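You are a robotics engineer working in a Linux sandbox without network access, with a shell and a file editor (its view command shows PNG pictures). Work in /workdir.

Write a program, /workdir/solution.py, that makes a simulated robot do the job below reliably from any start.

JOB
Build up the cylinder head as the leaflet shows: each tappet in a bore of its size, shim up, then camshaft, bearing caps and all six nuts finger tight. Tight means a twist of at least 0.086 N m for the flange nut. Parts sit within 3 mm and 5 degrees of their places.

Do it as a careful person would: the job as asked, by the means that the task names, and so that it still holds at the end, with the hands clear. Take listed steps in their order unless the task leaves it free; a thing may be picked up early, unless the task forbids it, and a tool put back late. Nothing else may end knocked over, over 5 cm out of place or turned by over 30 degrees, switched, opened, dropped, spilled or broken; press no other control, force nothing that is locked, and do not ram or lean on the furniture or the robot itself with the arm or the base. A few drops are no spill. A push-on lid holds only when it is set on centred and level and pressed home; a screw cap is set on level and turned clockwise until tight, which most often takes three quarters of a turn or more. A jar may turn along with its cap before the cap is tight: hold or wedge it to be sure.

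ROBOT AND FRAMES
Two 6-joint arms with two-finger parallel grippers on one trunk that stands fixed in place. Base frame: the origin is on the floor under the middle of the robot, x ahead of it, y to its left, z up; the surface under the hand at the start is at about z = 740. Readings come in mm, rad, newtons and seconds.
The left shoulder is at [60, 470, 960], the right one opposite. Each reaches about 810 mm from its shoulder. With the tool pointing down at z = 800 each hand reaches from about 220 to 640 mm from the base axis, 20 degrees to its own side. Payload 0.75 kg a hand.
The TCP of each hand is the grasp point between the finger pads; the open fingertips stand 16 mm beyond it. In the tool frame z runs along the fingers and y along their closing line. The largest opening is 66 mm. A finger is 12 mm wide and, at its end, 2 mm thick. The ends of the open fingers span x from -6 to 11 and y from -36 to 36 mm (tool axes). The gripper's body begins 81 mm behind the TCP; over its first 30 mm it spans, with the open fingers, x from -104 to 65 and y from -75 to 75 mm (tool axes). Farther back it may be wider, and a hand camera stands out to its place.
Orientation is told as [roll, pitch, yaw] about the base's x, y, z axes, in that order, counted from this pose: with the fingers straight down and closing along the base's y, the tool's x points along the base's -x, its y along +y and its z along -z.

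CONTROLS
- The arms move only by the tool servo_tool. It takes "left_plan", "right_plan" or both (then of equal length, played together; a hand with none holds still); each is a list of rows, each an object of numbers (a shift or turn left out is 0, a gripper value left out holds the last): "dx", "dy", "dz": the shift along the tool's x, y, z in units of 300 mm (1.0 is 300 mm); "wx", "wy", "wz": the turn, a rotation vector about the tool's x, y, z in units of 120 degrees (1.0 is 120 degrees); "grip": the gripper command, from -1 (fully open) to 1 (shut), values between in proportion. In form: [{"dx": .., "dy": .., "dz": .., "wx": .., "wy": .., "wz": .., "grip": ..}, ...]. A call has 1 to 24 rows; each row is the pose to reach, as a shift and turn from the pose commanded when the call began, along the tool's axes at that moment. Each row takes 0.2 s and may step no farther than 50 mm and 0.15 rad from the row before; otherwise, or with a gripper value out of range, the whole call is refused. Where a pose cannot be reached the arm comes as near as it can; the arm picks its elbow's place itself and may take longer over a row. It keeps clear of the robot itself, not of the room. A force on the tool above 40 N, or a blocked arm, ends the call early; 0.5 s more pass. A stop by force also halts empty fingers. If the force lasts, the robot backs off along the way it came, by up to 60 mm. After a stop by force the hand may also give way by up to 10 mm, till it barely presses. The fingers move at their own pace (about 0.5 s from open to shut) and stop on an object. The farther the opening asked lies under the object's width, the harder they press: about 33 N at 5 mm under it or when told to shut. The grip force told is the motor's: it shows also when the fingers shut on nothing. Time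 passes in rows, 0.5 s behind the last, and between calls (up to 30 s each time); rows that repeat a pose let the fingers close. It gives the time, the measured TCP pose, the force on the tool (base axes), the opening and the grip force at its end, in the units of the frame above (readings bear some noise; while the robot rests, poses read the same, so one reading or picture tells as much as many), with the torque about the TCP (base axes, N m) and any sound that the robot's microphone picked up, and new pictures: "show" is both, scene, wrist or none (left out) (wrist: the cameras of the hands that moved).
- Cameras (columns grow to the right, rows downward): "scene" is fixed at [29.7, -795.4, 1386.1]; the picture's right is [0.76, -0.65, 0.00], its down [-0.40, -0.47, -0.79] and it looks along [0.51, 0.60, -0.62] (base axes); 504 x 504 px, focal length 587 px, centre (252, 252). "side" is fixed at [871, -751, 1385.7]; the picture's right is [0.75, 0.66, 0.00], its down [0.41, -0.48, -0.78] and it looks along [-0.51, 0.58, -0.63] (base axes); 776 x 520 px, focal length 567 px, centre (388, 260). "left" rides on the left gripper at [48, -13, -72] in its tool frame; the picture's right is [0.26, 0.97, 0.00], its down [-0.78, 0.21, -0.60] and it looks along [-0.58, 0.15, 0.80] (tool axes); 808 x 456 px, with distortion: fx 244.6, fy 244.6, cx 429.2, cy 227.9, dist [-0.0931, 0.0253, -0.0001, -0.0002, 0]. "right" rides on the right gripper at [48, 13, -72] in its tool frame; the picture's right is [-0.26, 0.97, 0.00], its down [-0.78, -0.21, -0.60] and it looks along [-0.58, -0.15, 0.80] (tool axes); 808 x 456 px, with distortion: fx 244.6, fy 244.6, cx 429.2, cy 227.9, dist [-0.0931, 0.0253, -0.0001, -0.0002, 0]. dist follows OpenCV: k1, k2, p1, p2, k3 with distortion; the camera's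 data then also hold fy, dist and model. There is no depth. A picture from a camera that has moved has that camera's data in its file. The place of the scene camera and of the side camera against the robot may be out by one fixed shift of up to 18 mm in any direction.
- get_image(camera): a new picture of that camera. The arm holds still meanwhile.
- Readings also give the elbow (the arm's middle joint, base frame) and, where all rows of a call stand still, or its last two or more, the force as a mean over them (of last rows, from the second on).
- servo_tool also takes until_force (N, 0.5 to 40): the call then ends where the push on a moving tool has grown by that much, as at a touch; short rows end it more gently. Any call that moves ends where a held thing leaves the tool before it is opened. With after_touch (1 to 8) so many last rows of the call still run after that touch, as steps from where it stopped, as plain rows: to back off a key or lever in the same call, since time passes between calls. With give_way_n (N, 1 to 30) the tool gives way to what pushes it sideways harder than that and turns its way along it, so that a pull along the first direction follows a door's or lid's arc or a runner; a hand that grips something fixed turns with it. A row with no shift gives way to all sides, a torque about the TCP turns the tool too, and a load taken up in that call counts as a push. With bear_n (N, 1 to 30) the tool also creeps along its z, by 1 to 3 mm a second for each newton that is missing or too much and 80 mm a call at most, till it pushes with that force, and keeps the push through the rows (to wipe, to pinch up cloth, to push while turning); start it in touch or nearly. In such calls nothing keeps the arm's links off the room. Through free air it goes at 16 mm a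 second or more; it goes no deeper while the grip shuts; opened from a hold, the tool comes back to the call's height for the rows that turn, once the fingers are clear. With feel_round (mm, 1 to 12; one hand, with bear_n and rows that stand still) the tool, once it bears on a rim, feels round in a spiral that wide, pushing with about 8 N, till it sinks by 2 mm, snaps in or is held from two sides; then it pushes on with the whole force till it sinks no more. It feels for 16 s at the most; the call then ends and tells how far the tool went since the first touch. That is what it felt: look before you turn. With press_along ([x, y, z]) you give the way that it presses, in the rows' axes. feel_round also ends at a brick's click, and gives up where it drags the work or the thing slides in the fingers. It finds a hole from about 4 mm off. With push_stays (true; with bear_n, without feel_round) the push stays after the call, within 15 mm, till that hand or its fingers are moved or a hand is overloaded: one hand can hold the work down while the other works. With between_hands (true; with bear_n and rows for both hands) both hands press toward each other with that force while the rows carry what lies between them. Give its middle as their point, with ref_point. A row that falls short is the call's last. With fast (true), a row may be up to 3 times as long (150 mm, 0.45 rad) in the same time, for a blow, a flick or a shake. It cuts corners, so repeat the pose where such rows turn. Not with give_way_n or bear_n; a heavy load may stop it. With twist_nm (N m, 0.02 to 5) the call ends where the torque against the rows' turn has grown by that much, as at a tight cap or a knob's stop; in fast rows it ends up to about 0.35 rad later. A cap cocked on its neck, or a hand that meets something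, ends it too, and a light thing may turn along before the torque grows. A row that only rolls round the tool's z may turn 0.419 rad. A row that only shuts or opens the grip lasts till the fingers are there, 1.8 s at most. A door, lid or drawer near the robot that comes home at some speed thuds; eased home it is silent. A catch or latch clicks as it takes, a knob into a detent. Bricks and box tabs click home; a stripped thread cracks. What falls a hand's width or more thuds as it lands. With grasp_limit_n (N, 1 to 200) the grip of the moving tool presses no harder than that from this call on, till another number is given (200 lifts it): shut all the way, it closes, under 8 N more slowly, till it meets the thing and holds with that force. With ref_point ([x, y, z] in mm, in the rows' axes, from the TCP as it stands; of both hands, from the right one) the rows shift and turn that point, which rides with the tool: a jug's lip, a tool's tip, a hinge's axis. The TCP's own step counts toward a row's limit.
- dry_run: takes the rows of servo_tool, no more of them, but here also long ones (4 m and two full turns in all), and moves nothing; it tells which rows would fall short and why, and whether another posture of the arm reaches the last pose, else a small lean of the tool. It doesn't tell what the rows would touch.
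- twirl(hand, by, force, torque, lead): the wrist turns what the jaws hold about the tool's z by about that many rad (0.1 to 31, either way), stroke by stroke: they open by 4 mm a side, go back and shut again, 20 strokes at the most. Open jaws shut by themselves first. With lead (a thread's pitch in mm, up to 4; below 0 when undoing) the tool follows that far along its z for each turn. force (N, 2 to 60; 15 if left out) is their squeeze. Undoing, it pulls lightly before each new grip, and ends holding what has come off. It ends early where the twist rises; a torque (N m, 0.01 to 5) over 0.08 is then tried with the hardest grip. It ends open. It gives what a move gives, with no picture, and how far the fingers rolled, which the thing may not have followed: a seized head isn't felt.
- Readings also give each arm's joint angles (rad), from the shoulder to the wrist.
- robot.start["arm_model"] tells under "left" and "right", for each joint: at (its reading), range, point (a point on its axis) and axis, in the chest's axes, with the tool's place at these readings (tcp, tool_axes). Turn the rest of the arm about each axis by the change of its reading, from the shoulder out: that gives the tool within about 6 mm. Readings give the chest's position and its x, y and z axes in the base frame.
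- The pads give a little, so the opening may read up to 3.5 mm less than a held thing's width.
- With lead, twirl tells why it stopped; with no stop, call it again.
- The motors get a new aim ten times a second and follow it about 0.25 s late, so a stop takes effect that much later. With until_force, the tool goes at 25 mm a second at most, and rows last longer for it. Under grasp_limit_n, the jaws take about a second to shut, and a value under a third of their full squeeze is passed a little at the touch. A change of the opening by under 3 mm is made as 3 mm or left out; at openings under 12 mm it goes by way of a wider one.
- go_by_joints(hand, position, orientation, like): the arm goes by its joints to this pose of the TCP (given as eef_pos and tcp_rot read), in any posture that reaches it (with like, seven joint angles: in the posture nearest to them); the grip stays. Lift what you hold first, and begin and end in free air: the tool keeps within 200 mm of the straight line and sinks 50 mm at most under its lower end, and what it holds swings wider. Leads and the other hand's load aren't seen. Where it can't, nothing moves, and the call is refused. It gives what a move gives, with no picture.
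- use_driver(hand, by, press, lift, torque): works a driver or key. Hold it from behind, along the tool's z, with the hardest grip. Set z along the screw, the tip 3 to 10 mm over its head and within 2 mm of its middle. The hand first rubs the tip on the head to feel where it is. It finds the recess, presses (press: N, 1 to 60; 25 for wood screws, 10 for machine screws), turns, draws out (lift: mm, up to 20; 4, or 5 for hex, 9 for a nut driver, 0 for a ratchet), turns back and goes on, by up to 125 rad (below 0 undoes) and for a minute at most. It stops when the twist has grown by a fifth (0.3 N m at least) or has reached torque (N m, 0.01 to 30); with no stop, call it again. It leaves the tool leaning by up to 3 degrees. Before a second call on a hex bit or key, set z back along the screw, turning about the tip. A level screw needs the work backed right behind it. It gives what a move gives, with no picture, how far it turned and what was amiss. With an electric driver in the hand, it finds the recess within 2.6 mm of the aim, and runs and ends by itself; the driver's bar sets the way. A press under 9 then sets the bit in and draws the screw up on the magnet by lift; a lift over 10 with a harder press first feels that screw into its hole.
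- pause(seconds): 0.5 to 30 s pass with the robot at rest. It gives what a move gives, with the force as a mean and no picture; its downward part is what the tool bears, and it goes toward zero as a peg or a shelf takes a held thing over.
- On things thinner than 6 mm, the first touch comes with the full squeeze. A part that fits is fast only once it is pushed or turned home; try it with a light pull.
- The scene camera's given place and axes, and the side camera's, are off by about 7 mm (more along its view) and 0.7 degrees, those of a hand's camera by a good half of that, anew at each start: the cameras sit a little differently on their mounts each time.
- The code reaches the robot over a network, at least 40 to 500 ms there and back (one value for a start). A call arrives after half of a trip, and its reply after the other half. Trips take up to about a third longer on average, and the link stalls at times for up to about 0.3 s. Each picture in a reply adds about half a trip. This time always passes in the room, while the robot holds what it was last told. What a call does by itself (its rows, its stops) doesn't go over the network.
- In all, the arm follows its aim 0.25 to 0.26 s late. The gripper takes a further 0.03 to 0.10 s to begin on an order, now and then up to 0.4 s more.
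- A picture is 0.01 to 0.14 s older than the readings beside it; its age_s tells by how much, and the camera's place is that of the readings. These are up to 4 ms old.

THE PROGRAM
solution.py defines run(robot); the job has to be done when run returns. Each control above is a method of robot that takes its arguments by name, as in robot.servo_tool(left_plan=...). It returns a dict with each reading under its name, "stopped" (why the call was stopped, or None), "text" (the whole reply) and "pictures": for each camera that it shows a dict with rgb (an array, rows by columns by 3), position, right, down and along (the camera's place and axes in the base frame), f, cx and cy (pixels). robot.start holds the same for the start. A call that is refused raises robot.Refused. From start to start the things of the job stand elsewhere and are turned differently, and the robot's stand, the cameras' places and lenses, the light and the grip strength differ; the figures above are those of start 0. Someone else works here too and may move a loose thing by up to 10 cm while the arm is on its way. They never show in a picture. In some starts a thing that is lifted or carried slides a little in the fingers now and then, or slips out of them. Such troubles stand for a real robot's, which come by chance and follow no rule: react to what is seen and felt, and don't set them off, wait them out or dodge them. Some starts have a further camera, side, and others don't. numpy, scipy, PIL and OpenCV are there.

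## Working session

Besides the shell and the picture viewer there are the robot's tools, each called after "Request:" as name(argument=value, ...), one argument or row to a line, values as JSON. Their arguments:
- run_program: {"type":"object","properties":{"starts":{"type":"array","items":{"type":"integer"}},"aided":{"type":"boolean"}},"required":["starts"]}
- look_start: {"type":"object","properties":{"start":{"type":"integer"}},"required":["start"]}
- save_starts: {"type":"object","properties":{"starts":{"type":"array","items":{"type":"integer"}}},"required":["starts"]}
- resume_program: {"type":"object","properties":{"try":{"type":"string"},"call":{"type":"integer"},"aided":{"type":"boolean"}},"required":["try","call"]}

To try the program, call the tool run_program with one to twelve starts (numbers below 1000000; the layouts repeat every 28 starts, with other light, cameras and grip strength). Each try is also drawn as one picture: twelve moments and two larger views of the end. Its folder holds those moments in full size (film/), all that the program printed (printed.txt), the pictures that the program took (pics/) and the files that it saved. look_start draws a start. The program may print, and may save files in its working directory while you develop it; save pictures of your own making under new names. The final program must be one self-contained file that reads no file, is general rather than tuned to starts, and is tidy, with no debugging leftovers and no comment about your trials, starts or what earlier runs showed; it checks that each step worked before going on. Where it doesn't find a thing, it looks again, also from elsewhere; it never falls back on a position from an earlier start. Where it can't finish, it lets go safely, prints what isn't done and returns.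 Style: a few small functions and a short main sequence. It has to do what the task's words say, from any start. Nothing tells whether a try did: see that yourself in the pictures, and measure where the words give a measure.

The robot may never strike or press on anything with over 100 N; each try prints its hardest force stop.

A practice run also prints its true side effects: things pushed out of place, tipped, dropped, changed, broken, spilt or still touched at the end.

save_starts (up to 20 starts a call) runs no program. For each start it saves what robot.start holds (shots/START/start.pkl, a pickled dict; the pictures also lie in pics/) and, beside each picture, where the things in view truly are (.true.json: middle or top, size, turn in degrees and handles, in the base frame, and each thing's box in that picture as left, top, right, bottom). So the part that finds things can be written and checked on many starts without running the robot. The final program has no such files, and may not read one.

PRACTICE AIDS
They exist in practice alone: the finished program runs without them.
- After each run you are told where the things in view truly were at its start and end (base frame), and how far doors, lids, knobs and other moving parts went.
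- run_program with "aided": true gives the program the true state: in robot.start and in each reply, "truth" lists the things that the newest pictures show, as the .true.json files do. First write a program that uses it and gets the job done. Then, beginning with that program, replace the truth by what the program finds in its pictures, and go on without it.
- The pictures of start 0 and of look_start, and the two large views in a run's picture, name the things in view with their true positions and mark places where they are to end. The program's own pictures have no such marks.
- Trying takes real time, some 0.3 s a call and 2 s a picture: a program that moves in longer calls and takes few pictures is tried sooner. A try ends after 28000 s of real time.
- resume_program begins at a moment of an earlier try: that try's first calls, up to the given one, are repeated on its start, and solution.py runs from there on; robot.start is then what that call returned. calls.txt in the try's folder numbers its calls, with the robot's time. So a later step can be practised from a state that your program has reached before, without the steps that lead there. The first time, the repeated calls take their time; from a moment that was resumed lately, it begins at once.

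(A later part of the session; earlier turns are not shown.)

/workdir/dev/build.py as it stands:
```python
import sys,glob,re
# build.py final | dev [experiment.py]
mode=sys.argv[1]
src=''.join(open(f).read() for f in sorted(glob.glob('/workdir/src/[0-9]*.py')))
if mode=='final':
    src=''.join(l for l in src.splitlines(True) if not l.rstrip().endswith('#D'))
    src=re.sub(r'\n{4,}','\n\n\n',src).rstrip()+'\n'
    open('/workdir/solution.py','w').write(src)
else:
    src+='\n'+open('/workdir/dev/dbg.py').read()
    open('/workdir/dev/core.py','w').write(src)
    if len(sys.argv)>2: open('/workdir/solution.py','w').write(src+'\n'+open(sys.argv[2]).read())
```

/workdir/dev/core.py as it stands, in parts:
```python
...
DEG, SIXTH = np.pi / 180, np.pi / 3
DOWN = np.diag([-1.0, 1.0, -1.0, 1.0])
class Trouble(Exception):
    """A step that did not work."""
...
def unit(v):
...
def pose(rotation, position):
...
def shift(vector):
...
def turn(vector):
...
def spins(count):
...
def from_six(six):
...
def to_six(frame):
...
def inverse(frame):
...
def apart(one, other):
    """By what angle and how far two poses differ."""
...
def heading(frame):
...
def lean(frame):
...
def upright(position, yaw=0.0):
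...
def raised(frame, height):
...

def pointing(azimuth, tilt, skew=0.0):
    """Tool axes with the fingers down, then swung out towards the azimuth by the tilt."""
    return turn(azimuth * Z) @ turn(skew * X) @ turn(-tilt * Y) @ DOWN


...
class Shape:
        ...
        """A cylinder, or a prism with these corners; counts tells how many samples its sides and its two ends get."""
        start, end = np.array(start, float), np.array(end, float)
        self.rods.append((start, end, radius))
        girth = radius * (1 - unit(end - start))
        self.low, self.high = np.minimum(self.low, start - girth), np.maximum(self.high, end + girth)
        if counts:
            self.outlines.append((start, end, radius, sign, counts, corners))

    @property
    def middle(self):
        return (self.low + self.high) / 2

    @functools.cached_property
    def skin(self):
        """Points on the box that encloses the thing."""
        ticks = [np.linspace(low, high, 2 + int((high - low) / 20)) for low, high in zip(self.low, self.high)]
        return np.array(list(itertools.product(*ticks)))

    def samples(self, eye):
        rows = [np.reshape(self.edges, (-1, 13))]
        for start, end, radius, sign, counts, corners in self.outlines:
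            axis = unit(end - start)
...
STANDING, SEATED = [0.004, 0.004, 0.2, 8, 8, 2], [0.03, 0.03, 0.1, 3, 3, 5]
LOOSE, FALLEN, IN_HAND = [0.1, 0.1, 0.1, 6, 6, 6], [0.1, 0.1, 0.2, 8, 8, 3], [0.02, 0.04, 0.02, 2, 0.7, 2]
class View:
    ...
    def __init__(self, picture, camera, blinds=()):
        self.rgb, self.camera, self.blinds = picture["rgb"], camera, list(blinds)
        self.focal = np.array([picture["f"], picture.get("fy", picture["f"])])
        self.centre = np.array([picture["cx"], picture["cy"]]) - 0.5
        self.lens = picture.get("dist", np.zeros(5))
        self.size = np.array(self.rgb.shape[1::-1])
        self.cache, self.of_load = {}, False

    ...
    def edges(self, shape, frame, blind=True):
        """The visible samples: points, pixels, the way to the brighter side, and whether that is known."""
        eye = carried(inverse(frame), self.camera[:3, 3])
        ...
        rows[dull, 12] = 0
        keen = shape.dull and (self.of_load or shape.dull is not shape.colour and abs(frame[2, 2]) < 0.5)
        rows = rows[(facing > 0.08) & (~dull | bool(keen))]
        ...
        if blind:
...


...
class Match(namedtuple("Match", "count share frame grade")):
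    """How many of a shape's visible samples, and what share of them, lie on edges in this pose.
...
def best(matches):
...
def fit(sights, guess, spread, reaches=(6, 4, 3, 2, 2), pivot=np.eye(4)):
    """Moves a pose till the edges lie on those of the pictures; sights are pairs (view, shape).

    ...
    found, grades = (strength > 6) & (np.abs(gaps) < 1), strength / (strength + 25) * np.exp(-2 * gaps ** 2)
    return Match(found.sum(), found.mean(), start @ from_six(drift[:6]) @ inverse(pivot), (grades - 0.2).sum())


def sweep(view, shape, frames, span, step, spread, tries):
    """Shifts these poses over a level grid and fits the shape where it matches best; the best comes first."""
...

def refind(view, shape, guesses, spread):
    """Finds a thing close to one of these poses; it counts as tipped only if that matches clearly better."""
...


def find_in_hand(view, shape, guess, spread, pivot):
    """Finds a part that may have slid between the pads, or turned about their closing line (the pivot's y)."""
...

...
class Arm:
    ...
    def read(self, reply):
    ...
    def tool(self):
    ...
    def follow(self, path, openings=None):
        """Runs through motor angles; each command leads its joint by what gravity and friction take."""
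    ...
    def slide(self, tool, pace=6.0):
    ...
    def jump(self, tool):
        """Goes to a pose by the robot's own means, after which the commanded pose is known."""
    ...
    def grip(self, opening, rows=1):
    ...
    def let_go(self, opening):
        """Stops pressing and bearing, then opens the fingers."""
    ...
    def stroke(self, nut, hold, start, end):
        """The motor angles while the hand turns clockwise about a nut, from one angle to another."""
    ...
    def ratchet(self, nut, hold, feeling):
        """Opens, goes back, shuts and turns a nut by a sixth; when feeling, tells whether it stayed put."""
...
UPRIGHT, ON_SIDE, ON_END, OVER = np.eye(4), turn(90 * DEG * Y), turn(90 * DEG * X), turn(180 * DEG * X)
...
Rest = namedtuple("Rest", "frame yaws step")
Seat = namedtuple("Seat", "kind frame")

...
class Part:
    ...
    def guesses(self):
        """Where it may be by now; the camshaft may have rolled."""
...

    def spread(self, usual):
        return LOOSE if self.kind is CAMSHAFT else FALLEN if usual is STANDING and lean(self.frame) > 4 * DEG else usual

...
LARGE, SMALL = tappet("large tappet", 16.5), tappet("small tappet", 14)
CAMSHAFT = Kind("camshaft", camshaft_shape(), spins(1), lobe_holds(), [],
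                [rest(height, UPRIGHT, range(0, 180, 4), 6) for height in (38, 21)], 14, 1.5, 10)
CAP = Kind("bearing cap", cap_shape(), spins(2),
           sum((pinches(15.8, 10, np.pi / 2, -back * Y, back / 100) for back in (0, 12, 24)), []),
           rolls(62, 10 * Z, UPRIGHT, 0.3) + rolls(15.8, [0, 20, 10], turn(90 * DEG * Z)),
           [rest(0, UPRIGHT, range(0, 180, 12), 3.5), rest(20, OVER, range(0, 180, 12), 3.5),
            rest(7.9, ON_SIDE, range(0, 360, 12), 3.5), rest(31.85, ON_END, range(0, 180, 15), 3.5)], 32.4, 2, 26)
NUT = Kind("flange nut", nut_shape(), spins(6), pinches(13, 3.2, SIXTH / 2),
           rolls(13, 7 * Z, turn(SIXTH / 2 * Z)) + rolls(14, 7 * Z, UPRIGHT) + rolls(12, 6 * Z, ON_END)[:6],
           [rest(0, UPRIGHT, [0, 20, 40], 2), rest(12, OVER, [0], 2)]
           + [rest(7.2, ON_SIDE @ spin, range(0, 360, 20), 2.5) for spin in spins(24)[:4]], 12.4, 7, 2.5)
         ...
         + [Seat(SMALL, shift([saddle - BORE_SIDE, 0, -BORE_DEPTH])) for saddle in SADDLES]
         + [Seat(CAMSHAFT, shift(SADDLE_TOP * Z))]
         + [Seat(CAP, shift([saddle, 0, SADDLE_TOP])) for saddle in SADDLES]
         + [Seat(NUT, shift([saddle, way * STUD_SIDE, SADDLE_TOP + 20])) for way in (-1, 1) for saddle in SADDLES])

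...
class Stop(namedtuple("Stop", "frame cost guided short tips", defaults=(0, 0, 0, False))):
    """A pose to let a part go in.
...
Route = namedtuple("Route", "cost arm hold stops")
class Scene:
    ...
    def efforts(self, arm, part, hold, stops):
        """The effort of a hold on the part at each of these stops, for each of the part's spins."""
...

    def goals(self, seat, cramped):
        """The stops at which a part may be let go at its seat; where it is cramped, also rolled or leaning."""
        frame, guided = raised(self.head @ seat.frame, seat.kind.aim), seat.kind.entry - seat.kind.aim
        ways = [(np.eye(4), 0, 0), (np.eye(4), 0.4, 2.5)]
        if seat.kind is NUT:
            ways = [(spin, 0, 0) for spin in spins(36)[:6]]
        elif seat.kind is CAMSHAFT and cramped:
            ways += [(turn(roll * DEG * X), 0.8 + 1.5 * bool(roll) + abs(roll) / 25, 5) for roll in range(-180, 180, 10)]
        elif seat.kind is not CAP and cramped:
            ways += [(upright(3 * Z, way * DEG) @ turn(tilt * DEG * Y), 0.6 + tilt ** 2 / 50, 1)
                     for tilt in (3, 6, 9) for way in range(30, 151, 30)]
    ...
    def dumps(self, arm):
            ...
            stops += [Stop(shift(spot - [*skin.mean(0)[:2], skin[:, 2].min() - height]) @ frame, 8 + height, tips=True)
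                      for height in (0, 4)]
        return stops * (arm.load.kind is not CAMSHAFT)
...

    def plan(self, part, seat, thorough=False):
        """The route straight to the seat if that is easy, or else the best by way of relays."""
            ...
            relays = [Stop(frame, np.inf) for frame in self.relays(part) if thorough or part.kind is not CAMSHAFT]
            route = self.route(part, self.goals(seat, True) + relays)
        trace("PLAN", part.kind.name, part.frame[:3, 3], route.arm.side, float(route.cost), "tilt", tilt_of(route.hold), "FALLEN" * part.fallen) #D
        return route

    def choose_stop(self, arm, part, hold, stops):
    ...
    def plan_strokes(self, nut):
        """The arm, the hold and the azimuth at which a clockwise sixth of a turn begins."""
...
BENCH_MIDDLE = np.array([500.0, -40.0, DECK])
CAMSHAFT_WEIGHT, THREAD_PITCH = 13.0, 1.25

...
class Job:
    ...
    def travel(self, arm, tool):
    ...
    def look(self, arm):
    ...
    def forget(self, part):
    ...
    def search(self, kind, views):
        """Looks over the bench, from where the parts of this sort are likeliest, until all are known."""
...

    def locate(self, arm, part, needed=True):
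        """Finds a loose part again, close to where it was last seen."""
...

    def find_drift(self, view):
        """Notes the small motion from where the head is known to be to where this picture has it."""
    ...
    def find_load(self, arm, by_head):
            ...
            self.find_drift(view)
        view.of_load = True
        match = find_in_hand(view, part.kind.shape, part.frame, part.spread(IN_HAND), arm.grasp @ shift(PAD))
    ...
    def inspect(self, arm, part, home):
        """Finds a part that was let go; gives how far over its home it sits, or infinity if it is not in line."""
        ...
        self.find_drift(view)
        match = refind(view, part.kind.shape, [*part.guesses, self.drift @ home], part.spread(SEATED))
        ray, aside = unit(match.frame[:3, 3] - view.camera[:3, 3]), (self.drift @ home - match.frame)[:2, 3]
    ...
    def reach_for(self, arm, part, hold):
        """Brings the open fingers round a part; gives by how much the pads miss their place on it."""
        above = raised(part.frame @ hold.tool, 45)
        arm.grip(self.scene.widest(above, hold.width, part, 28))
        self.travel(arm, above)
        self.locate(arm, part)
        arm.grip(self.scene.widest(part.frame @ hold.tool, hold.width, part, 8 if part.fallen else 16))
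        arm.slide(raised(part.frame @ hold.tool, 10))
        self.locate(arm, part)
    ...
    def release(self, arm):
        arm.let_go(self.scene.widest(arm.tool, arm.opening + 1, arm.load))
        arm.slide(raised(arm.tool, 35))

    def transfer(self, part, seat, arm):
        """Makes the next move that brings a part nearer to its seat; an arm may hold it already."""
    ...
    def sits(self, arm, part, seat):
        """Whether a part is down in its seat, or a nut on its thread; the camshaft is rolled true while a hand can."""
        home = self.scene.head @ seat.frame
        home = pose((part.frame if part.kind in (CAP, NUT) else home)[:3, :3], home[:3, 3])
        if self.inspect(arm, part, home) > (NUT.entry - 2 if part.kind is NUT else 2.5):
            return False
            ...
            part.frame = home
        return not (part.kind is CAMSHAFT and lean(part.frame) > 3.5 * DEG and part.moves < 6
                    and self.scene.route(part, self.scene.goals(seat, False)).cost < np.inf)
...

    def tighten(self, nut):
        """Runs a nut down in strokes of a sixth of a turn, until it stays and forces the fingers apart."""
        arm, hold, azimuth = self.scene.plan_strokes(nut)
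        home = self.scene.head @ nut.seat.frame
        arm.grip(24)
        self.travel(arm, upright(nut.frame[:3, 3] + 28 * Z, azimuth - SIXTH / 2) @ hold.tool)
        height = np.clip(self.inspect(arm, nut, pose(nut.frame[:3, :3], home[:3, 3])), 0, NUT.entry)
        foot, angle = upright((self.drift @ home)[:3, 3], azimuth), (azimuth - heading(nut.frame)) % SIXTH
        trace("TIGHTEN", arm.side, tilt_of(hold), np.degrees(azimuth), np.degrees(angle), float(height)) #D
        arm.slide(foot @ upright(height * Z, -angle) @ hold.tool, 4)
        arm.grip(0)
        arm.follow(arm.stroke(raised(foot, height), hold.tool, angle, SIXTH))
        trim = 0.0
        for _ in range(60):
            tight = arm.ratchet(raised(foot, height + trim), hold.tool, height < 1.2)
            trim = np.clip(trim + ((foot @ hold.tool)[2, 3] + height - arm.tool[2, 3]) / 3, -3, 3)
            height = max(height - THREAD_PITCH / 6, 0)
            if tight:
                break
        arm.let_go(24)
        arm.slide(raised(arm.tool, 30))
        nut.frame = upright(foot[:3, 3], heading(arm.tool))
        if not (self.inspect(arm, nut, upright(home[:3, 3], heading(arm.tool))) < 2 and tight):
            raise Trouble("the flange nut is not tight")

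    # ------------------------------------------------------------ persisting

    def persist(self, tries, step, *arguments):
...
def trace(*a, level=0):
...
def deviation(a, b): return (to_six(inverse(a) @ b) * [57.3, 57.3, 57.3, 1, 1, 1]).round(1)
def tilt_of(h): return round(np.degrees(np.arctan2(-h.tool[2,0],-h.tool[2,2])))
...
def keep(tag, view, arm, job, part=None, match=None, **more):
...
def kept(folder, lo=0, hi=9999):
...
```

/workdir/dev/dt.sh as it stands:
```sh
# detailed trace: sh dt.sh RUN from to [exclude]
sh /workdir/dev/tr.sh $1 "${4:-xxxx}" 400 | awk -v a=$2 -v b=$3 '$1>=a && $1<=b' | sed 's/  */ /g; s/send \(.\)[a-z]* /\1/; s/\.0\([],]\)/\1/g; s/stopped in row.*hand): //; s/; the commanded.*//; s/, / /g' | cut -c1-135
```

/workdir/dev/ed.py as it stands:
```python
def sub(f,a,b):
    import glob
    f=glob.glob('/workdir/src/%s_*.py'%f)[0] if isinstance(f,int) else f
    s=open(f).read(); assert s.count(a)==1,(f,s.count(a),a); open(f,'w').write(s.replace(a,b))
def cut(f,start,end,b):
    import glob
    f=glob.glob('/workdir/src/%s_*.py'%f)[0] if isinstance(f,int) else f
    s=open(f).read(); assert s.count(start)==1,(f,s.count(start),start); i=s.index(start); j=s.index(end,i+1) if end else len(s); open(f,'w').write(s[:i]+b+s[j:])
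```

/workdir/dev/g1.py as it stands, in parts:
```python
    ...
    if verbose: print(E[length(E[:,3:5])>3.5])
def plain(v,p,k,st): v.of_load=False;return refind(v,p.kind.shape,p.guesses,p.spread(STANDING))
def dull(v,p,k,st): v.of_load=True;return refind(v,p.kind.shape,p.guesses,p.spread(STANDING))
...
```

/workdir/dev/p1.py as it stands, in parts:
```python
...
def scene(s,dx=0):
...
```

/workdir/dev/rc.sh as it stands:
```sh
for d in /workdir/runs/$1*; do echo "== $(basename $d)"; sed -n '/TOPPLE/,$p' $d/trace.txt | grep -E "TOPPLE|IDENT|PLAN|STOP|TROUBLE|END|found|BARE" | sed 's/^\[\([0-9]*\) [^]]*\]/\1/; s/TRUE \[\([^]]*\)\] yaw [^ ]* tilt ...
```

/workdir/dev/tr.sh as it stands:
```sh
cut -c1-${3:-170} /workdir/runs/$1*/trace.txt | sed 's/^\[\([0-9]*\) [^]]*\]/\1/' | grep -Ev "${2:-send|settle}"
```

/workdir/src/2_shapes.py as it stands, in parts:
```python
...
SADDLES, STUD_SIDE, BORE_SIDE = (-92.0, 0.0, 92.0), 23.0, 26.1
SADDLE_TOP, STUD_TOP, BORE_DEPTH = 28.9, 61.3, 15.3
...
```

View /workdir/tmp/z.png

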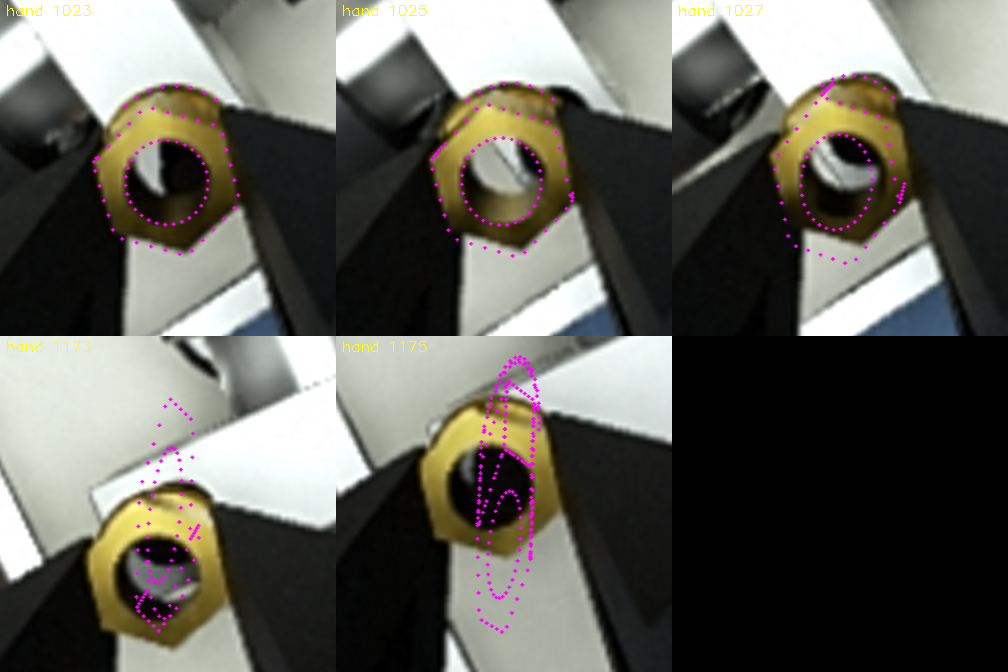

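```bash
cd /workdir; pkill -f g1.py; cat > tmp/e.py <<'E'
from ed import *
sub(3,"""    return Match(found.sum(), found.mean(), start @ from_six(drift[:6]) @ inverse(pivot), (grades - 0.2).sum())""",
"""    frame = from_six(to_six(start @ from_six(drift[:6]) @ inverse(pivot)))
    return Match(found.sum(), found.mean(), frame, (grades - 0.2).sum())""")
sub(3,"self.cache, self.of_load = {}, False","self.cache, self.at_hand = {}, False")
sub(3,"(self.of_load or","(self.at_hand or")
sub(7,"view.of_load = True","view.at_hand = True")
cut(3,"def refind(","def find_in_hand",'''def refind(view, shape, guesses, spread, unlikely=()):
    """Finds a thing close to one of the guesses; a tipped or an unlikely pose counts only if it matches clearly better."""
    pivot = pose(guesses[0][:3, :3].T, shape.middle)
    plain = best([fit([(view, shape)], guess, spread, pivot=pivot) for guess in guesses]
                 + sweep(view, shape, guesses, 9, 1.5, spread, 2))
    if plain.share > 0.85:
        return plain
    tips = [turn(tilt * DEG * turn(way * DEG * Z)[:3, 0]) for tilt in (0, 10, 20, 30) for way in range(0, 360, 30)]
    other = best([fit([(view, shape)], guess, spread, pivot=pivot) for guess in unlikely]
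                 + sweep(view, shape, guesses[0] @ pivot @ tips[11:] @ inverse(pivot), 12, 1.5, LOOSE, 4))
    return other if other.score > 1.25 * plain.score else plain


''')
cut(5,"    @property\n    def guesses","    def spread",'''    @property
    def rollings(self):
        """The poses into which it may have rolled, if it is the camshaft."""
        return [self.frame @ turn(roll * DEG * X) for roll in range(20, 360, 20) if self.kind is CAMSHAFT]

''')
cut(7,"    def locate(","    def find_drift",'''    def locate(self, arm, part, first=False, needed=True):
        """Finds a loose part again, close to where it was last seen; the first look also tells how it is tipped."""
        view, before = self.look(arm), part.frame
        view.at_hand = True
        doubts = (part.spread(STANDING), part.rollings) if first else (STANDING,)
        match = refind(view, part.kind.shape, [part.frame], *doubts)
        trace("locate", match[:2], deviation(part.frame, match.frame)) #D
        keep("locate", view, arm, self, part=part, match=match) #D
        if match.share > (0.3 if part.kind is CAMSHAFT else 0.45) and match.count > 15:
            part.frame = match.frame
        elif needed:
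            self.forget(part)
            self.empty_spots.append(part.middle)
            raise Trouble(f"the {part.kind.name} is not where it was")
        if apart(before, part.frame)[0] > (25 if part.fallen else 10) * DEG:
            raise Trouble(f"the {part.kind.name} has turned")

''')
sub(7,"[*part.guesses, self.drift @ home], part.spread(SEATED))","[part.frame, self.drift @ home], part.spread(SEATED), part.rollings)")
sub(7,"""        self.travel(arm, above)
        self.locate(arm, part)""","""        self.travel(arm, above)
        with contextlib.suppress(Trouble):
            arm.jump(above)
        self.locate(arm, part, first=True)""")
E
dev/py ../tmp/e.py; python3 dev/build.py dev; sed -i 's/of_load/at_hand/g; s/p\.guesses/[p.frame]/g' dev/g1.py
cat > dev/c9.py <<'E'
from core import *
import glob,sys
def roll(F): return np.degrees(np.arctan2(F[2,1],F[2,2]))
for run in sorted(glob.glob('/tmp/store/036*')):
    o=[];F=None;last=0
    for v in kept(run,300,700):
        d=v.info
        if d['kind']!='camshaft' or d['tag'] not in('locate','inspect'): continue
        t=[t['tilt'] for t in d['truth'] if t['name']=='camshaft'] or [-1]
        if d['tag']=='inspect':
            p=Part(CAMSHAFT,d['guess']);o.append('I%d(%d)'%(roll(d['frame']),t[0]));continue
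        first=d['tool'][2,3]-d['guess'][2,3]>35
        if first: p=Part(CAMSHAFT,d['guess']);o.append('| %d: %d>'%(d['call'],roll(p.frame)))
        m=refind(v,p.kind.shape,[p.frame],*((LOOSE,p.rollings) if first else (STANDING,)));p.frame=m.frame
        o.append('%d(%d)'%(round(roll(m.frame)),t[0]))
    print(run[-2:],' '.join(o),flush=True)
E
time dev/py c9.py
```

```text
56 | 370: -1> -1(0) -1(0) -1(0) I7(7) | 406: 7> 6(7) 6(7) 6(7) I-1(1)
57 | 515: 174> 124(123) | 522: 123> 124(123) 124(123) 124(123) I115(116) | 562: 115> 116(116) 116(116) 116(116) I125(125) | 582: 125> 126(125) 125(125) 125(125) I-8(122) | 599: -7> 123(122) | 605: 123> 122(122) 122(122) 122(122) I124(125) | 622: 125> 125(125) 125(125) 125(125) I-3(117)
58 | 348: -1> 1(0) 1(0) 1(0)
60 | 324: -22> -31(34) -31(34) -31(34) I-6(7) | 358: -6> -8(7) -8(7) -8(7) I1(2)
65 
67 | 554: 3> 2(0) 2(0) 2(0) I7(7) | 588: 7> 8(7) 8(7) 8(7) I7(7) | 613: 7> 7(7) 7(7) 7(7) I7(7) | 630: 6> 7(7) 7(7) 7(7) I10(7) | 650: 10> 10(7) 10(7) | 659: 31> 33(7) | 665: 10> 12(7) 12(7) 12(7) I0(1)
68 | 463: 0> 0(0) 0(0) 0(0) I9(7) | 494: 9> 7(7) 7(7) 7(7) I7(7) | 513: 7> 7(7) 7(3) 7(7) I-5(4)
70 | 521: 11> 2(0) 2(0) 2(0) I7(7) | 557: 7> 8(7) 8(7) 8(7) I9(7) | 582: 9> 7(7) 7(7) 7(7) I5(7) | 599: 5> 6(7) 6(7) 6(7) I7(7) | 616: 7> 8(7) 8(7) 8(7) I10(7) | 633: 10> 7(7) 7(7) 7(7) I5(6) | 652: 5> 6(6) 6(6) 6(6) I7(7) | 669: 8> 8(7) 8(7) 8(7) I10(7)
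72 | 358: 4> 1(0) 1(0) 1(0) I0(0)
74 | 391: 0> 0(0) 0(0) 0(0) I8(7) | 433: 8> 5(7) 5(5) | 442: -6> -5(5) -5(5) -5(5) I-1(2)
79 | 412: 6> 2(0) 2(0) 2(0) | 426: 21> 2(0) | 433: 0> 6(0) 6(0) | 442: -5> 3(0) 3(0) 3(0) I-3(2)
81 | 391: 0> 0(0) 0(0) 0(0) I-2(2)
real	3m17.006s
user	3m15.907s
sys	0m1.000s
```

```bash
cd /workdir; sh dev/dt.sh 036_start70 590 612 "centre|lower |head |cross|locate" | sed 's/ F \[.*\]//; s/ off .*//; s/yaw [^ ]* //' | cut -c1-125; sh dev/dt.sh 036_start70 540 553 "centre|head |cross|locate" | sed 's/ F \[.*\]//; s/ off .*//; s/yaw [^ ]* //' | cut -c1-125
```

```text
590 r5 at [595.2 -80.7 850.1] e [4 -54 -1 -2 -4 6] q [661 874 1010 -169 712 -881] w 40.0 
591 r4 at [595.1 -80.5 850.1] e [-1 -31 -11 1 3 -2] q [662 872 1014 -172 707 -880] w 46.1 
592 r6 at [594.2 -79.3 887.1] e [-1 -50 -20 -2 6 -1] q [663 824 979 -156 784 -898] w 46.1 
593 inspect (101 0.67) [5 0.6 -0.4 -0.8 0.3 0.8] TRUE [600 -92 842] tilt 7
593 PLAN camshaft [602.1 -106.1 843.7] right 5.93 tilt -10 
594 r1 at [594.6 -79.3 887.6] e [-1 -51 -17 -3 3 -0] q [663 825 976 -155 786 -899] w 65.9 
595 r5 at [594.4 -78.3 941.4] e [-1 -50 -21 -1 10 1] q [664 781 879 -139 919 -924] w 65.9 
596 r24 at [595.3 -86.1 940.8] e [2 -4 -24 -3 4 7] q [667 907 602 -174 1209 2121] w 65.9 
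597 r1 at [596 -86.1 940.9] e [2 -5 -22 -2 8 4] q [667 914 589 -176 1217 2252] w 65.9 
598 r5 at [595.9 -86.8 894.9] e [2 -7 -5 1 -1 -2] q [667 915 739 -189 1070 2280] w 65.9 
600 r1 at [596 -87.1 893.2] e [2 -8 -7 3 2 -3] q [667 917 741 -191 1068 2281] w 56.0 
601 r6 at [596.4 -85.2 859.8] e [-3 -9 -4 3 4 -4] q [661 956 775 -162 1001 2265] w 56.0 
603 r2 at [597.2 -85.1 854.2] e [-1 -13 -9 -3 3 2] q [657 970 763 -150 1002 2260] w 56.0 
604 r2 at [596.4 -85.1 850.2] e [-2 -8 -21 2 9 -5] q [657 975 765 -147 1000 2261] w 56.0 
605 grasp error [-0.3 -0.5 -0.3 -0.5 -0 0.2] TRUE [600 -92 842] tilt 7
606 r3 at [596.9 -84.6 850.5] e [-1 -18 1 -5 -8 1] q [656 985 744 -140 1017 2255] w 40.0 
606 shut 40.0 39.7
606 STOP roll [602.4 -105.3 844.4] lean 0.0 2.5 hand 24.77 31.47
607 r5 at [595.9 -85.2 849.5] e [6 -53 -1 -16 -0 12] q [676 894 964 -257 788 2339] w 40.0 
608 r4 at [595.8 -84.9 849.5] e [-0 -32 -7 -3 -0 0] q [676 893 964 -256 786 2339] w 46.1 
609 r6 at [595 -83.5 887.3] e [-2 -48 -23 0 10 -6] q [678 845 929 -238 859 2318] w 46.1 
610 inspect (165 0.76) [7.7 -0.1 0.1 -0.6 0 0.4] TRUE [600 -92 842] tilt 7
610 PLAN camshaft [602.3 -105.9 843.3] right 5.8 tilt 15 
611 r1 at [595.5 -83.4 890.2] e [-1 -44 -22 -1 9 -5] q [677 842 927 -237 860 2317] w 65.9 
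612 r5 at [594.8 -82.8 942.1] e [-0 -46 -28 -2 13 -0] q [677 800 833 -214 986 2280] w 65.9 
540 in hand (165 0.72) [1.2 -0.1 -0.4 -0.4 0.3 -0.1] w 40.0 lean 0.46 TRUE [599 -91 860] tilt 1
541 r2 at [597.9 -84.7 866.3] e [-1 -30 -29 -11 0 1] q [678 895 898 -256 870 2319] w 40.0 
542 r2 at [597.1 -86.3 865.7] e [3 -63 -27 -9 -0 3] q [678 896 894 -261 883 2322] w 40.0 
543 r2 at [596.6 -85.5 865.5] e [3 -63 -27 -3 2 1] q [680 898 892 -259 885 2327] w 40.0 
543 lower [0.4 0.1 14.8] strain 0.0
544 r2 at [595 -86 860.4] e [1 -29 -15 -10 -6 -4] q [680 899 905 -257 876 2326] w 40.0 
544 lower [-1.2 -0.4 9.7] strain 0.87
545 r2 at [596.5 -84.9 857.5] e [-3 -32 -24 -12 -12 -0] q [680 908 900 -259 867 2324] w 40.0 
545 lower [0.4 0.7 6.7] strain 0.0
546 r2 at [597 -85 853.9] e [-1 -27 -14 -5 -10 -3] q [679 913 903 -261 858 2331] w 40.0 
546 lower [0.8 0.7 3.1] strain 3.11
547 r2 at [596.4 -84.9 849.9] e [-1 -28 -14 -11 -18 6] q [679 919 902 -258 858 2328] w 40.0 
547 lower [0.2 0.7 -0.9] strain 1.87
548 in hand (149 0.68) [1.3 -0.3 -0.3 -0.4 0.2 -0.1] w 40.0 lean 0.3 TRUE [600 -91 842] tilt 0
548 lowered [0.3 -0 0.1 0.2 -0 -1.1]
549 r4 at [596 -84.8 849.8] e [-0 -31 -10 -2 1 -4] q [679 918 906 -258 855 2332] w 46.1 
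550 r6 at [595 -83.6 887.7] e [-1 -48 -22 -3 7 -0] q [681 873 864 -239 934 2305] w 46.1 
551 inspect (166 0.74) [7.7 -0.1 0.1 0.1 -0 0.4] TRUE [600 -91 842] tilt 7
551 PLAN camshaft [602.4 -105.2 843.3] right 2.65 tilt 15 
552 r1 at [595.6 -83 889.4] e [-2 -49 -15 -3 3 -2] q [681 874 857 -239 937 2307] w 65.9 
553 r5 at [595 -83.2 943] e [0 -44 -30 0 11 -2] q [681 838 747 -220 1073 2272] w 65.9 
```

```bash
cd /workdir; sh dev/dt.sh 036_start57 516 640 "centre|lower |head |cross|locate|in hand|grasp|^[0-9]* *send" | sed 's/ F \[.*\]//; s/ off .*//; s/yaw [^ ]* //' | cut -c1-125;  sh dev/dt.sh 036_start57 569 574 "centre|lower |head |cross|locate"; sh dev/dt.sh 036_start57 589 593 "centre|lower |head |cross|locate"
```

```text
516 PLAN camshaft [538.9 -163.9 759.5] right 11.3 tilt -165 
532 shut 33.6 32.8
535 STOP seat [397.2 -108.2 841] lean 160.0 5 hand 18.2 42.27
554 lowered [0.1 -0.2 0.2 0.6 1 -3.9]
557 inspect (114 0.61) [114.7 -0.3 0.3 -0.1 0.3 -0.7] TRUE [400 -92 842] tilt 116
557 PLAN camshaft [396.9 -108.3 838.7] right 5.74 tilt -180 
572 shut 33.6 32.8
572 STOP roll [397.2 -108.2 841] lean 50.0 5 hand 16.45 50.0
577 inspect (99 0.71) [124.9 -0.1 0.1 0.6 -0.1 0.3] TRUE [400 -91 842] tilt 125
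577 PLAN camshaft [397.3 -107.6 839.8] right 6.05 tilt -175 
589 shut 33.6 32.8
589 STOP roll [397.2 -108.2 841] lean 60.0 5 hand 16.11 50.18
594 inspect (79 0.59) [-7.9 0.7 -0.6 -0.4 0.3 0.9] TRUE [400 -92 842] tilt 122
594 PLAN camshaft [396.9 -108.6 840.4] right 2.02 tilt 0 
599 TROUBLE the camshaft has turned
600 PLAN camshaft [397.3 -108.8 838.9] right 5.95 tilt -180 
612 shut 33.6 32.8
612 STOP roll [397.2 -108.2 841] lean 60.0 5 hand 12.47 50.0
617 inspect (94 0.67) [124.4 -0 0.2 0.2 -0.3 0.2] TRUE [400 -91 842] tilt 125
617 PLAN camshaft [397.4 -108.1 839.7] right 6.02 tilt -180 
629 shut 33.6 32.8
629 STOP roll [397.2 -108.2 841] lean 60.0 5 hand 15.46 50.0
634 inspect (68 0.5) [-3 -0.1 -0.1 0 0.1 0.4] TRUE [400 -91 842] tilt 117
634 SAVED seat6 634
634 PLAN bearing cap [449.2 -432.7 741.3] right 1.29 tilt 10 
569 r2 at [398.8 -80.3 849.5] e [1 -4 -3 -1 3 -3] q [763 840 976 224 1524 -872] w 48.5 F [1.2 1.3 3.1] 
570 r2 at [399.6 -79.8 847.6] e [-0 -8 -9 0 -3 -4] q [763 846 971 224 1524 -873] w 48.5 F [-6.3 -5.7 0.7] 
571 grasp error [-0.5 0.1 0 0.8 1 -0.7] TRUE [400 -92 842] yaw -90.0 tilt 116 off [-3.7 2.6 -2.6]
572 r3 at [398.5 -79.5 847.8] e [-1 -9 -9 -2 -6 -4] q [764 847 970 226 1527 -873] w 33.6 F [-0.4 -0.5 5.7] 
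572 shut 33.6 32.8
572 STOP roll [397.2 -108.2 841] lean 50.0 5 hand 16.45 50.0
573 r24 at [391.5 -78.8 851.3] e [0 -32 -5 -7 0 7] q [987 532 1578 -460 832 -330] w 33.6 F [3 5.4 2.1] 
574 r15 at [389.3 -78.9 849.1] e [2 5 3 -10 5 23] q [1131 555 1769 -1213 829 412] w 33.6 F [-1.4 -2.1 6.6] 
589 r3 at [398.4 -80.4 847.3] e [-1 -2 -18 3 1 -4] q [746 783 1092 274 1404 -906] w 33.6 F [-6.4 -6.2 4.3] 
589 shut 33.6 32.8
589 STOP roll [397.2 -108.2 841] lean 60.0 5 hand 16.11 50.18
590 r24 at [392.3 -80.6 850] e [2 -34 -2 -8 -5 8] q [966 497 1651 -449 717 -341] w 33.6 F [3.4 5.4 1] 
591 r15 at [389.7 -81.1 848.6] e [2 7 -3 -1 5 15] q [1112 521 1844 -1323 736 504] w 33.6 F [-1 -1.7 7.1] 
592 r4 at [390.9 -80.9 851.6] e [1 -20 -2 -5 -3 5] q [1111 517 1841 -1322 740 499] w 39.7 F [0 1.8 -0.5] 
593 r6 at [386.6 -77.7 883.9] e [-10 -49 -12 -7 5 -4] q [1121 444 1826 -1222 764 370] w 39.7 F [-1.2 0.7 -3.5] 
```

```bash
cd /workdir; cat > tmp/e.py <<'E'
from ed import *
sub(1,'''def pointing(azimuth, tilt, skew=0.0):
    """Tool axes with the fingers down, then swung out towards the azimuth by the tilt."""
    return turn(azimuth * Z) @ turn(skew * X) @ turn(-tilt * Y) @ DOWN
''','''def backed(tool, distance):
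    """The tool moved upward, but square to its closing line, so that neither finger brushes what lies between."""
    return shift(distance * unit(Z - tool[2, 1] * tool[:3, 1])) @ tool


def pointing(azimuth, tilt):
    """Tool axes with the fingers down, then swung out towards the azimuth by the tilt."""
    return turn(azimuth * Z) @ turn(-tilt * Y) @ DOWN
''')
sub(5,'Seat = namedtuple("Seat", "kind frame")','Seat = namedtuple("Seat", "kind frame turns", defaults=[spins(1)])')
cut(5,"         + [Seat(CAMSHAFT,",None,'''         + [Seat(CAMSHAFT, shift(SADDLE_TOP * Z), [turn(roll * DEG * X) for roll in (0, 120, -120)])]
         + [Seat(CAP, shift([saddle, 0, SADDLE_TOP])) for saddle in SADDLES]
         + [Seat(NUT, shift([saddle, way * STUD_SIDE, SADDLE_TOP + 20]), spins(36)[:6])
            for way in (-1, 1) for saddle in SADDLES])
''') if 0 else None
sub(5,"[Seat(CAMSHAFT, shift(SADDLE_TOP * Z))]","[Seat(CAMSHAFT, shift(SADDLE_TOP * Z), [turn(roll * DEG * X) for roll in (0, 120, -120)])]")
sub(5,"[Seat(NUT, shift([saddle, way * STUD_SIDE, SADDLE_TOP + 20])) for way in (-1, 1) for saddle in SADDLES])",
"[Seat(NUT, shift([saddle, way * STUD_SIDE, SADDLE_TOP + 20]), spins(36)[:6])\n            for way in (-1, 1) for saddle in SADDLES])")
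sub(6,'''        ways = [(np.eye(4), 0, 0), (np.eye(4), 0.4, 2.5)]
        if seat.kind is NUT:
            ways = [(spin, 0, 0) for spin in spins(36)[:6]]
        elif seat.kind is CAMSHAFT and cramped:
            ways += [(turn(roll * DEG * X), 0.8 + 1.5 * bool(roll) + abs(roll) / 25, 5) for roll in range(-180, 180, 10)]
        elif seat.kind is not CAP and cramped:
''','''        ways = [(way, short / 6, short) for way in seat.turns for short in (0, 2.5)[:1 if seat.kind is NUT else 2]]
        if cramped and seat.kind is CAMSHAFT:
            ways += [(way @ turn(roll * DEG * X), 0.8 + 1.5 * bool(roll) + abs(roll) / 25, 5)
                     for way in seat.turns for roll in range(-60, 60, 10)]
        elif cramped and seat.kind in (LARGE, SMALL):
''')
sub(6,'''    def goals(self''','''    def home(self, part, seat):
        """Of the poses in which a part may sit in this seat, the nearest to its own."""
        homes = [self.head @ seat.frame @ way @ spin for way in seat.turns for spin in part.kind.spins]
        return min(homes, key=lambda home: apart(home, part.frame)[0])

    def goals(self''')
sub(6,"for height in (0, 4)]","for height in (0, 4, 12)]")
sub(6,'''            route = self.route(part, self.goals(seat, True) + relays)
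''','''            route = self.route(part, self.goals(seat, True) + relays)
        if route.cost == np.inf and part.kind is not CAMSHAFT:
            route = self.rescue(part)._replace(stops=route.stops)
''')
sub(6,'''    def plan(self, part, seat''','''    def rescue(self, part):
        """The easiest way to get hold of a part that lies awkwardly, so as to put it down elsewhere."""
        flips = UPRIGHT, raised(OVER, part.kind.shape.high[2])
        holds = part.kind.rolls + [hold._replace(tool=flip @ hold.tool) for hold in part.kind.holds for flip in flips]
        return min((Route(self.efforts(arm, part, hold, [Stop(part.frame)]).min() + hold.cost, arm, hold, [])
                    for arm in self.arms for hold in holds), key=lambda route: route.cost)

    def plan(self, part, seat''')
sub(7,'''        home = self.scene.head @ seat.frame
        home = pose((part.frame if part.kind in (CAP, NUT) else home)[:3, :3], home[:3, 3])
''','''        home = self.scene.home(part, seat)
''')
sub(7,"lean(part.frame) > 3.5 * DEG and part.moves < 6","apart(home, part.frame)[0] > 3.5 * DEG and part.moves < 5")
sub(7,"above = raised(part.frame @ hold.tool, 45)","above = backed(part.frame @ hold.tool, 45)")
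sub(7,"arm.slide(raised(part.frame @ hold.tool, 10))","arm.slide(backed(part.frame @ hold.tool, 10))")
sub(7,'''        arm.slide(raised(arm.tool, 35))

    def transfer''','''        arm.slide(backed(arm.tool, 35))

    def transfer''')
cut(7,"    def tighten(","    # ------------------------------------------------------------ persisting",'''    def tighten(self, nut):
        """Runs a nut down in strokes of a sixth of a turn, until it stays and forces the fingers apart."""
        arm, hold, azimuth = self.scene.plan_strokes(nut)
        home = self.scene.home(nut, nut.seat)
        arm.grip(24)
        self.travel(arm, upright(nut.frame[:3, 3] + 28 * Z, azimuth - SIXTH / 2) @ hold.tool)
        height = np.clip(self.inspect(arm, nut, home), 0, THREAD_RUN)
        foot, angle = upright((self.drift @ home)[:3, 3], azimuth), (azimuth - heading(nut.frame)) % SIXTH
        trace("TIGHTEN", arm.side, tilt_of(hold), np.degrees(azimuth), np.degrees(angle), float(height)) #D
        arm.slide(foot @ upright(height * Z, -angle) @ hold.tool, 4)
        arm.grip(0)
        if height > 3:
            arm.follow(arm.stroke(raised(foot, height), hold.tool, angle, SIXTH))
        trim = 0.0
        for _ in range(60):
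            tight = arm.ratchet(raised(foot, height + trim), hold.tool, height < (4 if arm.opening > 12.8 else 1.8))
            trim = np.clip(trim + ((foot @ hold.tool)[2, 3] + height - arm.tool[2, 3]) / 3, -3, 3)
            height = max(height - THREAD_PITCH / 6, 0)
            if tight:
                break
        arm.let_go(24)
        arm.slide(raised(arm.tool, 30))
        nut.frame = upright(foot[:3, 3], heading(arm.tool))
        if not (self.inspect(arm, nut, self.scene.home(nut, nut.seat)) < 3 and tight):
            raise Trouble("the flange nut is not tight")

''')
sub(7,"CAMSHAFT_WEIGHT, THREAD_PITCH = 13.0, 1.25","CAMSHAFT_WEIGHT, THREAD_PITCH, THREAD_RUN = 13.0, 1.25, 8.0")
E
dev/py ../tmp/e.py; grep -n "pointing(.*,.*,.*)" src/*.py | grep -v "@" ; cat > tmp/a.py <<'E'
import re,glob,numpy as np
for f in sorted(glob.glob('/workdir/runs/036*/trace.txt')):
    L=open(f).read().split('\n');o=[]
    for i,l in enumerate(L):
        if 'TIGHTEN' in l: h=float(l.split()[-1]);n=0;E=[];tl=l.split()[-4]
        m=re.search(r'send \w+ (\d+) at .* e \[(.*?)\] q .* w ([\d.]+)',l)
        if m and 'n' in dir():
            if int(m[1])>=12: n+=1
            if int(m[1])==3: E.append((float(m[2].split()[5]),float(m[3])))
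        if 'inspect' in l and 'n' in dir() and n>0 and E:
            z=re.search(r'\[([^\]]*)\] TRUE',l)
            o.append('t%s h%.1f n%d e%d w%.1f z%s'%(tl,h,n,E[-1][0],E[-1][1],z and z[1].split()[-1]));del n
    print(f[-12:-10],' | '.join(o[:6]))
E
dev/py ../tmp/a.py
```

```text
56 t0 h6.7 n37 e14 w13.9 z0.3 | t0 h7.2 n36 e13 w13.9 z0.3 | t18 h7.6 n36 e23 w12.9 z0.6 | t0 h7.6 n36 e20 w13.6 z-0.3 | t0 h7.2 n38 e22 w13.3 z0.5 | t7 h7.6 n36 e21 w13.6 z0.4
57 t0 h6.8 n36 e23 w13.7 z-0.2 | t0 h6.9 n36 e31 w13.2 z0.7 | t7 h7.2 n38 e28 w13.4 z-0 | t0 h7.0 n36 e32 w13.4 z-0.2 | t0 h6.8 n36 e34 w13.7 z0.8 | t2 h3.4 n24 e23 w13.0 z0.1
58 
60 t0 h7.4 n38 e13 w13.8 z-0.2 | t18 h7.4 n36 e21 w13.5 z0.2 | t0 h8.5 n37 e30 w13.3 z1 | t0 h7.2 n36 e24 w13.3 z-0.2 | t10 h7.4 n38 e18 w13.3 z0.3 | t0 h8.6 n37 e13 w13.8 z0.4
65 
67 t18 h8.0 n36 e7 w14.0 z0.6 | t28 h7.7 n36 e11 w13.3 z0.3 | t48 h8.4 n36 e0 w13.3 z1 | t7 h8.0 n36 e9 w14.0 z0.2 | t20 h8.1 n36 e18 w14.0 z-0 | t32 h7.7 n36 e9 w14.0 z0.1
68 t32 h7.6 n36 e13 w13.7 z0.1 | t50 h7.7 n36 e7 w14.0 z-0.3 | t32 h7.8 n36 e17 w13.3 z0.1 | t20 h7.7 n36 e28 w13.3 z0.1 | t38 h7.4 n36 e7 w14.0 z0 | t23 h7.9 n37 e11 w13.3 z0.6
70 t20 h7.7 n36 e18 w13.7 z0.5 | t32 h7.8 n36 e15 w13.9 z0.2 | t50 h9.2 n40 e-3 w13.9 z2.1 | t50 h1.0 n1 e20 w13.6 z2 | t55 h2.7 n10 e11 w13.4 z4.4 | t55 h3.0 n56 e18 w13.9 z1.2
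72 t7 h8.9 n38 e19 w13.6 z1.1 | t20 h8.0 n36 e20 w13.9 z0.6 | t35 h8.9 n39 e19 w13.9 z0.2
74 t20 h8.0 n36 e29 w13.1 z0.8 | t38 h7.7 n36 e16 w13.1 z0.4 | t23 h7.7 n37 e23 w13.2 z0.2 | t12 h7.5 n36 e21 w13.4 z0.2 | t25 h7.3 n36 e24 w13.0 z0.1 | t15 h8.1 n37 e21 w13.8 z-0.2
79 t40 h8.3 n36 e10 w13.6 z0.8 | t38 h8.0 n36 e16 w12.8 z0.4 | t50 h7.7 n37 e12 w13.8 z0.3 | t15 h7.7 n36 e22 w13.5 z0.1 | t28 h7.5 n36 e17 w13.6 z0.3 | t32 h8.2 n37 e21 w13.6 z0.1
81 t32 h8.1 n36 e14 w14.0 z0.5 | t50 h8.3 n36 e14 w13.0 z0.4 | t35 h8.0 n38 e21 w13.3 z0.4 | t20 h7.8 n36 e12 w14.0 z0.6 | t38 h8.2 n36 e26 w13.7 z0.3 | t25 h8.4 n36 e20 w13.7 z0.2
```

```bash
cd /workdir; sh dev/dt.sh 036_start57 1312 1416 "centre|lower |head |cross|locate|fine" | grep -v " r3 \| r2 " | sed 's/ q \[.*\] w/ w/' | awk '$1<1327||$1>1339' | cut -c1-125 | head -44
```

```text
1316 in hand (65 1.0) [-1.3 3.9 -0.7 -0.6 0.1 -0.2] w 12.2 lean 1.94 TRUE [377 -18 876] yaw 40.0 tilt 0 off [-3.7 1.6 -3.2]
1316 lowered [0.6 -1.7 -0.1 0.6 -0.2 0.3]
1317 r4 at [364.5 -17.6 885.6] e [0 -27 -7 -7 -0 -1] w 29.2 F [0.2 0.3 -1.2] 
1318 r6 at [363.8 -18.3 922.2] e [-0 -40 -25 1 10 -5] w 29.2 F [0 0.9 -3.5] 
1319 inspect (67 0.93) [-2.2 -2.6 -0.5 0.8 -0.7 6.1] TRUE [377 -18 876] yaw 40.0 tilt 0 off [-3.6 2.3 -4.4]
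1319 strokes cost 0.06
1320 r1 at [363.1 -18 922] e [0 -40 -24 -5 9 -1] w 24.1 F [0 0.5 -4] 
1321 r24 at [374.8 -18.2 916.5] e [-0 -1 -18 -0 6 8] w 24.1 F [-4.9 -6.4 -0.5] 
1322 r8 at [375.7 -18.6 916] e [1 3 -27 -1 14 14] w 24.1 F [-7.2 -9.5 -2.2] 
1323 inspect (75 0.89) [2.6 1.2 -3.7 0.3 -0.2 6.4] TRUE [377 -18 876] yaw 40.0 tilt 0 off [-3. 1.7 -4.1]
1323 TIGHTEN right 0 305.0 28.99 6.39
1324 r8 at [374.5 -20.3 886.2] e [2 -1 -6 -5 3 3] w 24.1 F [1.4 0.8 2.7] 
1325 r1 at [375.3 -20.3 885.9] e [3 0 -10 -4 9 2] w 12.2 F [0.8 0.7 2.3] 
1326 r5 at [373.3 -20.8 885.9] e [3 -47 -6 -3 4 10] w 12.2 F [8.1 10.7 -0.5] 
1342 !! stopped the held thing left the tool
1342 r6 at [375.9 -15.7 930.1] e [-2 -35 -24 2 22 -2] w 0.0 F [-0.1 0.2 -0.1] the held thing left the tool
1342 TROUBLE the held thing left the tool
1345 r6 at [376.7 -14 985.5] e [0 9 5 -3 -2 -1] w 0.0 F [-6 -7.4 -3] 
1346 strokes cost 0.06
1347 r1 at [376.2 -15.1 980.4] e [-0 -39 -6 2 1 0] w 23.9 F [7.4 11.4 2.9] 
1348 r11 at [376 -15.2 914.8] e [3 -10 9 -0 -12 -6] w 23.9 F [0.9 0.9 2.5] 
1349 inspect (63 0.75) [0.2 -0.5 2.9 -0.1 -0.7 3.4] TRUE [377 -18 873] yaw 5.0 tilt 0 off [-2.6 2.3 -4.2]
1349 TIGHTEN right 2 55.0 16.12 3.37
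1350 r13 at [372.5 -15.7 881.1] e [-0 -8 -2 1 -6 -7] w 23.9 F [-4 -4.5 -0.2] 
1351 r1 at [373.5 -16 881] e [2 -10 1 0 -7 1] w 14.7 F [3 2.3 5.9] 
1352 r6 at [373.9 -16.2 880.8] e [2 -12 -13 -4 -3 6] w 14.7 F [-5.4 -6.5 -3.4] 
1353 r20 at [375.9 -15.5 884.5] e [4 -7 -10 -5 -0 9] w 13.9 F [-6.2 -7.9 0.8] 
1354 r20 at [376 -15.5 883.9] e [4 -8 -7 -3 -3 5] w 13.9 F [0 -1.5 1] 
1355 r20 at [375.8 -15.5 882.6] e [4 -8 -9 -6 -1 11] w 13.9 F [-3.8 -5.3 0.2] 
1356 r20 at [376.6 -15.3 882.9] e [3 0 -22 1 16 3] w 13.9 F [-5.1 -8 0.1] 
1357 r20 at [375.7 -15.5 881.6] e [4 -9 -7 -4 -3 3] w 14.3 F [-5 -8 -0.4] 
1358 r20 at [376.1 -15.4 882.1] e [4 -2 -19 -3 11 10] w 13.9 F [-5.5 -7.7 0.8] 
1359 r20 at [376.2 -15.3 881.7] e [4 -9 -5 -3 -3 10] w 13.9 F [-2.6 -7.3 0.3] 
1360 r20 at [376.2 -15.2 881.6] e [3 -12 0 -0 -9 8] w 13.7 F [-5 -7.6 0.4] 
1361 r20 at [376.3 -15.3 879.7] e [4 -12 -4 -4 -3 4] w 14.7 F [-2.1 -3.9 0.3] 
1362 r20 at [376.7 -15.1 880.5] e [5 -7 -13 -3 8 9] w 14.1 F [-5.7 -9.6 0.1] 
1363 r20 at [376.5 -15.3 881.8] e [5 -3 -14 -5 7 12] w 12.2 F [-5.2 -6.6 0.1] 
1364 r12 at [373.3 -13.4 881.2] e [-3 -6 -10 2 0 -2] w 12.2 F [-6.2 -6.7 1.8] 
1368 r12 at [373.3 -13.5 879.5] e [-3 -7 -11 0 2 -4] w 14.5 F [-7 -9.4 0.4] 
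1372 r12 at [373.4 -12.3 880.9] e [-4 -8 -4 1 -1 -3] w 12.2 F [-2.1 -2.2 1] 
1376 r12 at [373.3 -13.3 879.8] e [-3 -6 -10 2 2 -7] w 13.9 F [-7 -10.1 -0.7] 
1380 r12 at [373.3 -12.8 880.6] e [-3 -8 -4 -0 -3 -4] w 12.2 F [-3.3 -2.7 1.3] 
1384 r12 at [373.3 -12.4 878.8] e [-3 -8 -8 -2 3 2] w 14.5 F [-4.7 -5.9 0.9] 
1388 r12 at [373.3 -12.9 878.8] e [-3 -9 -6 0 -1 -4] w 13.9 F [-5.7 -6.9 -0.1] 
```

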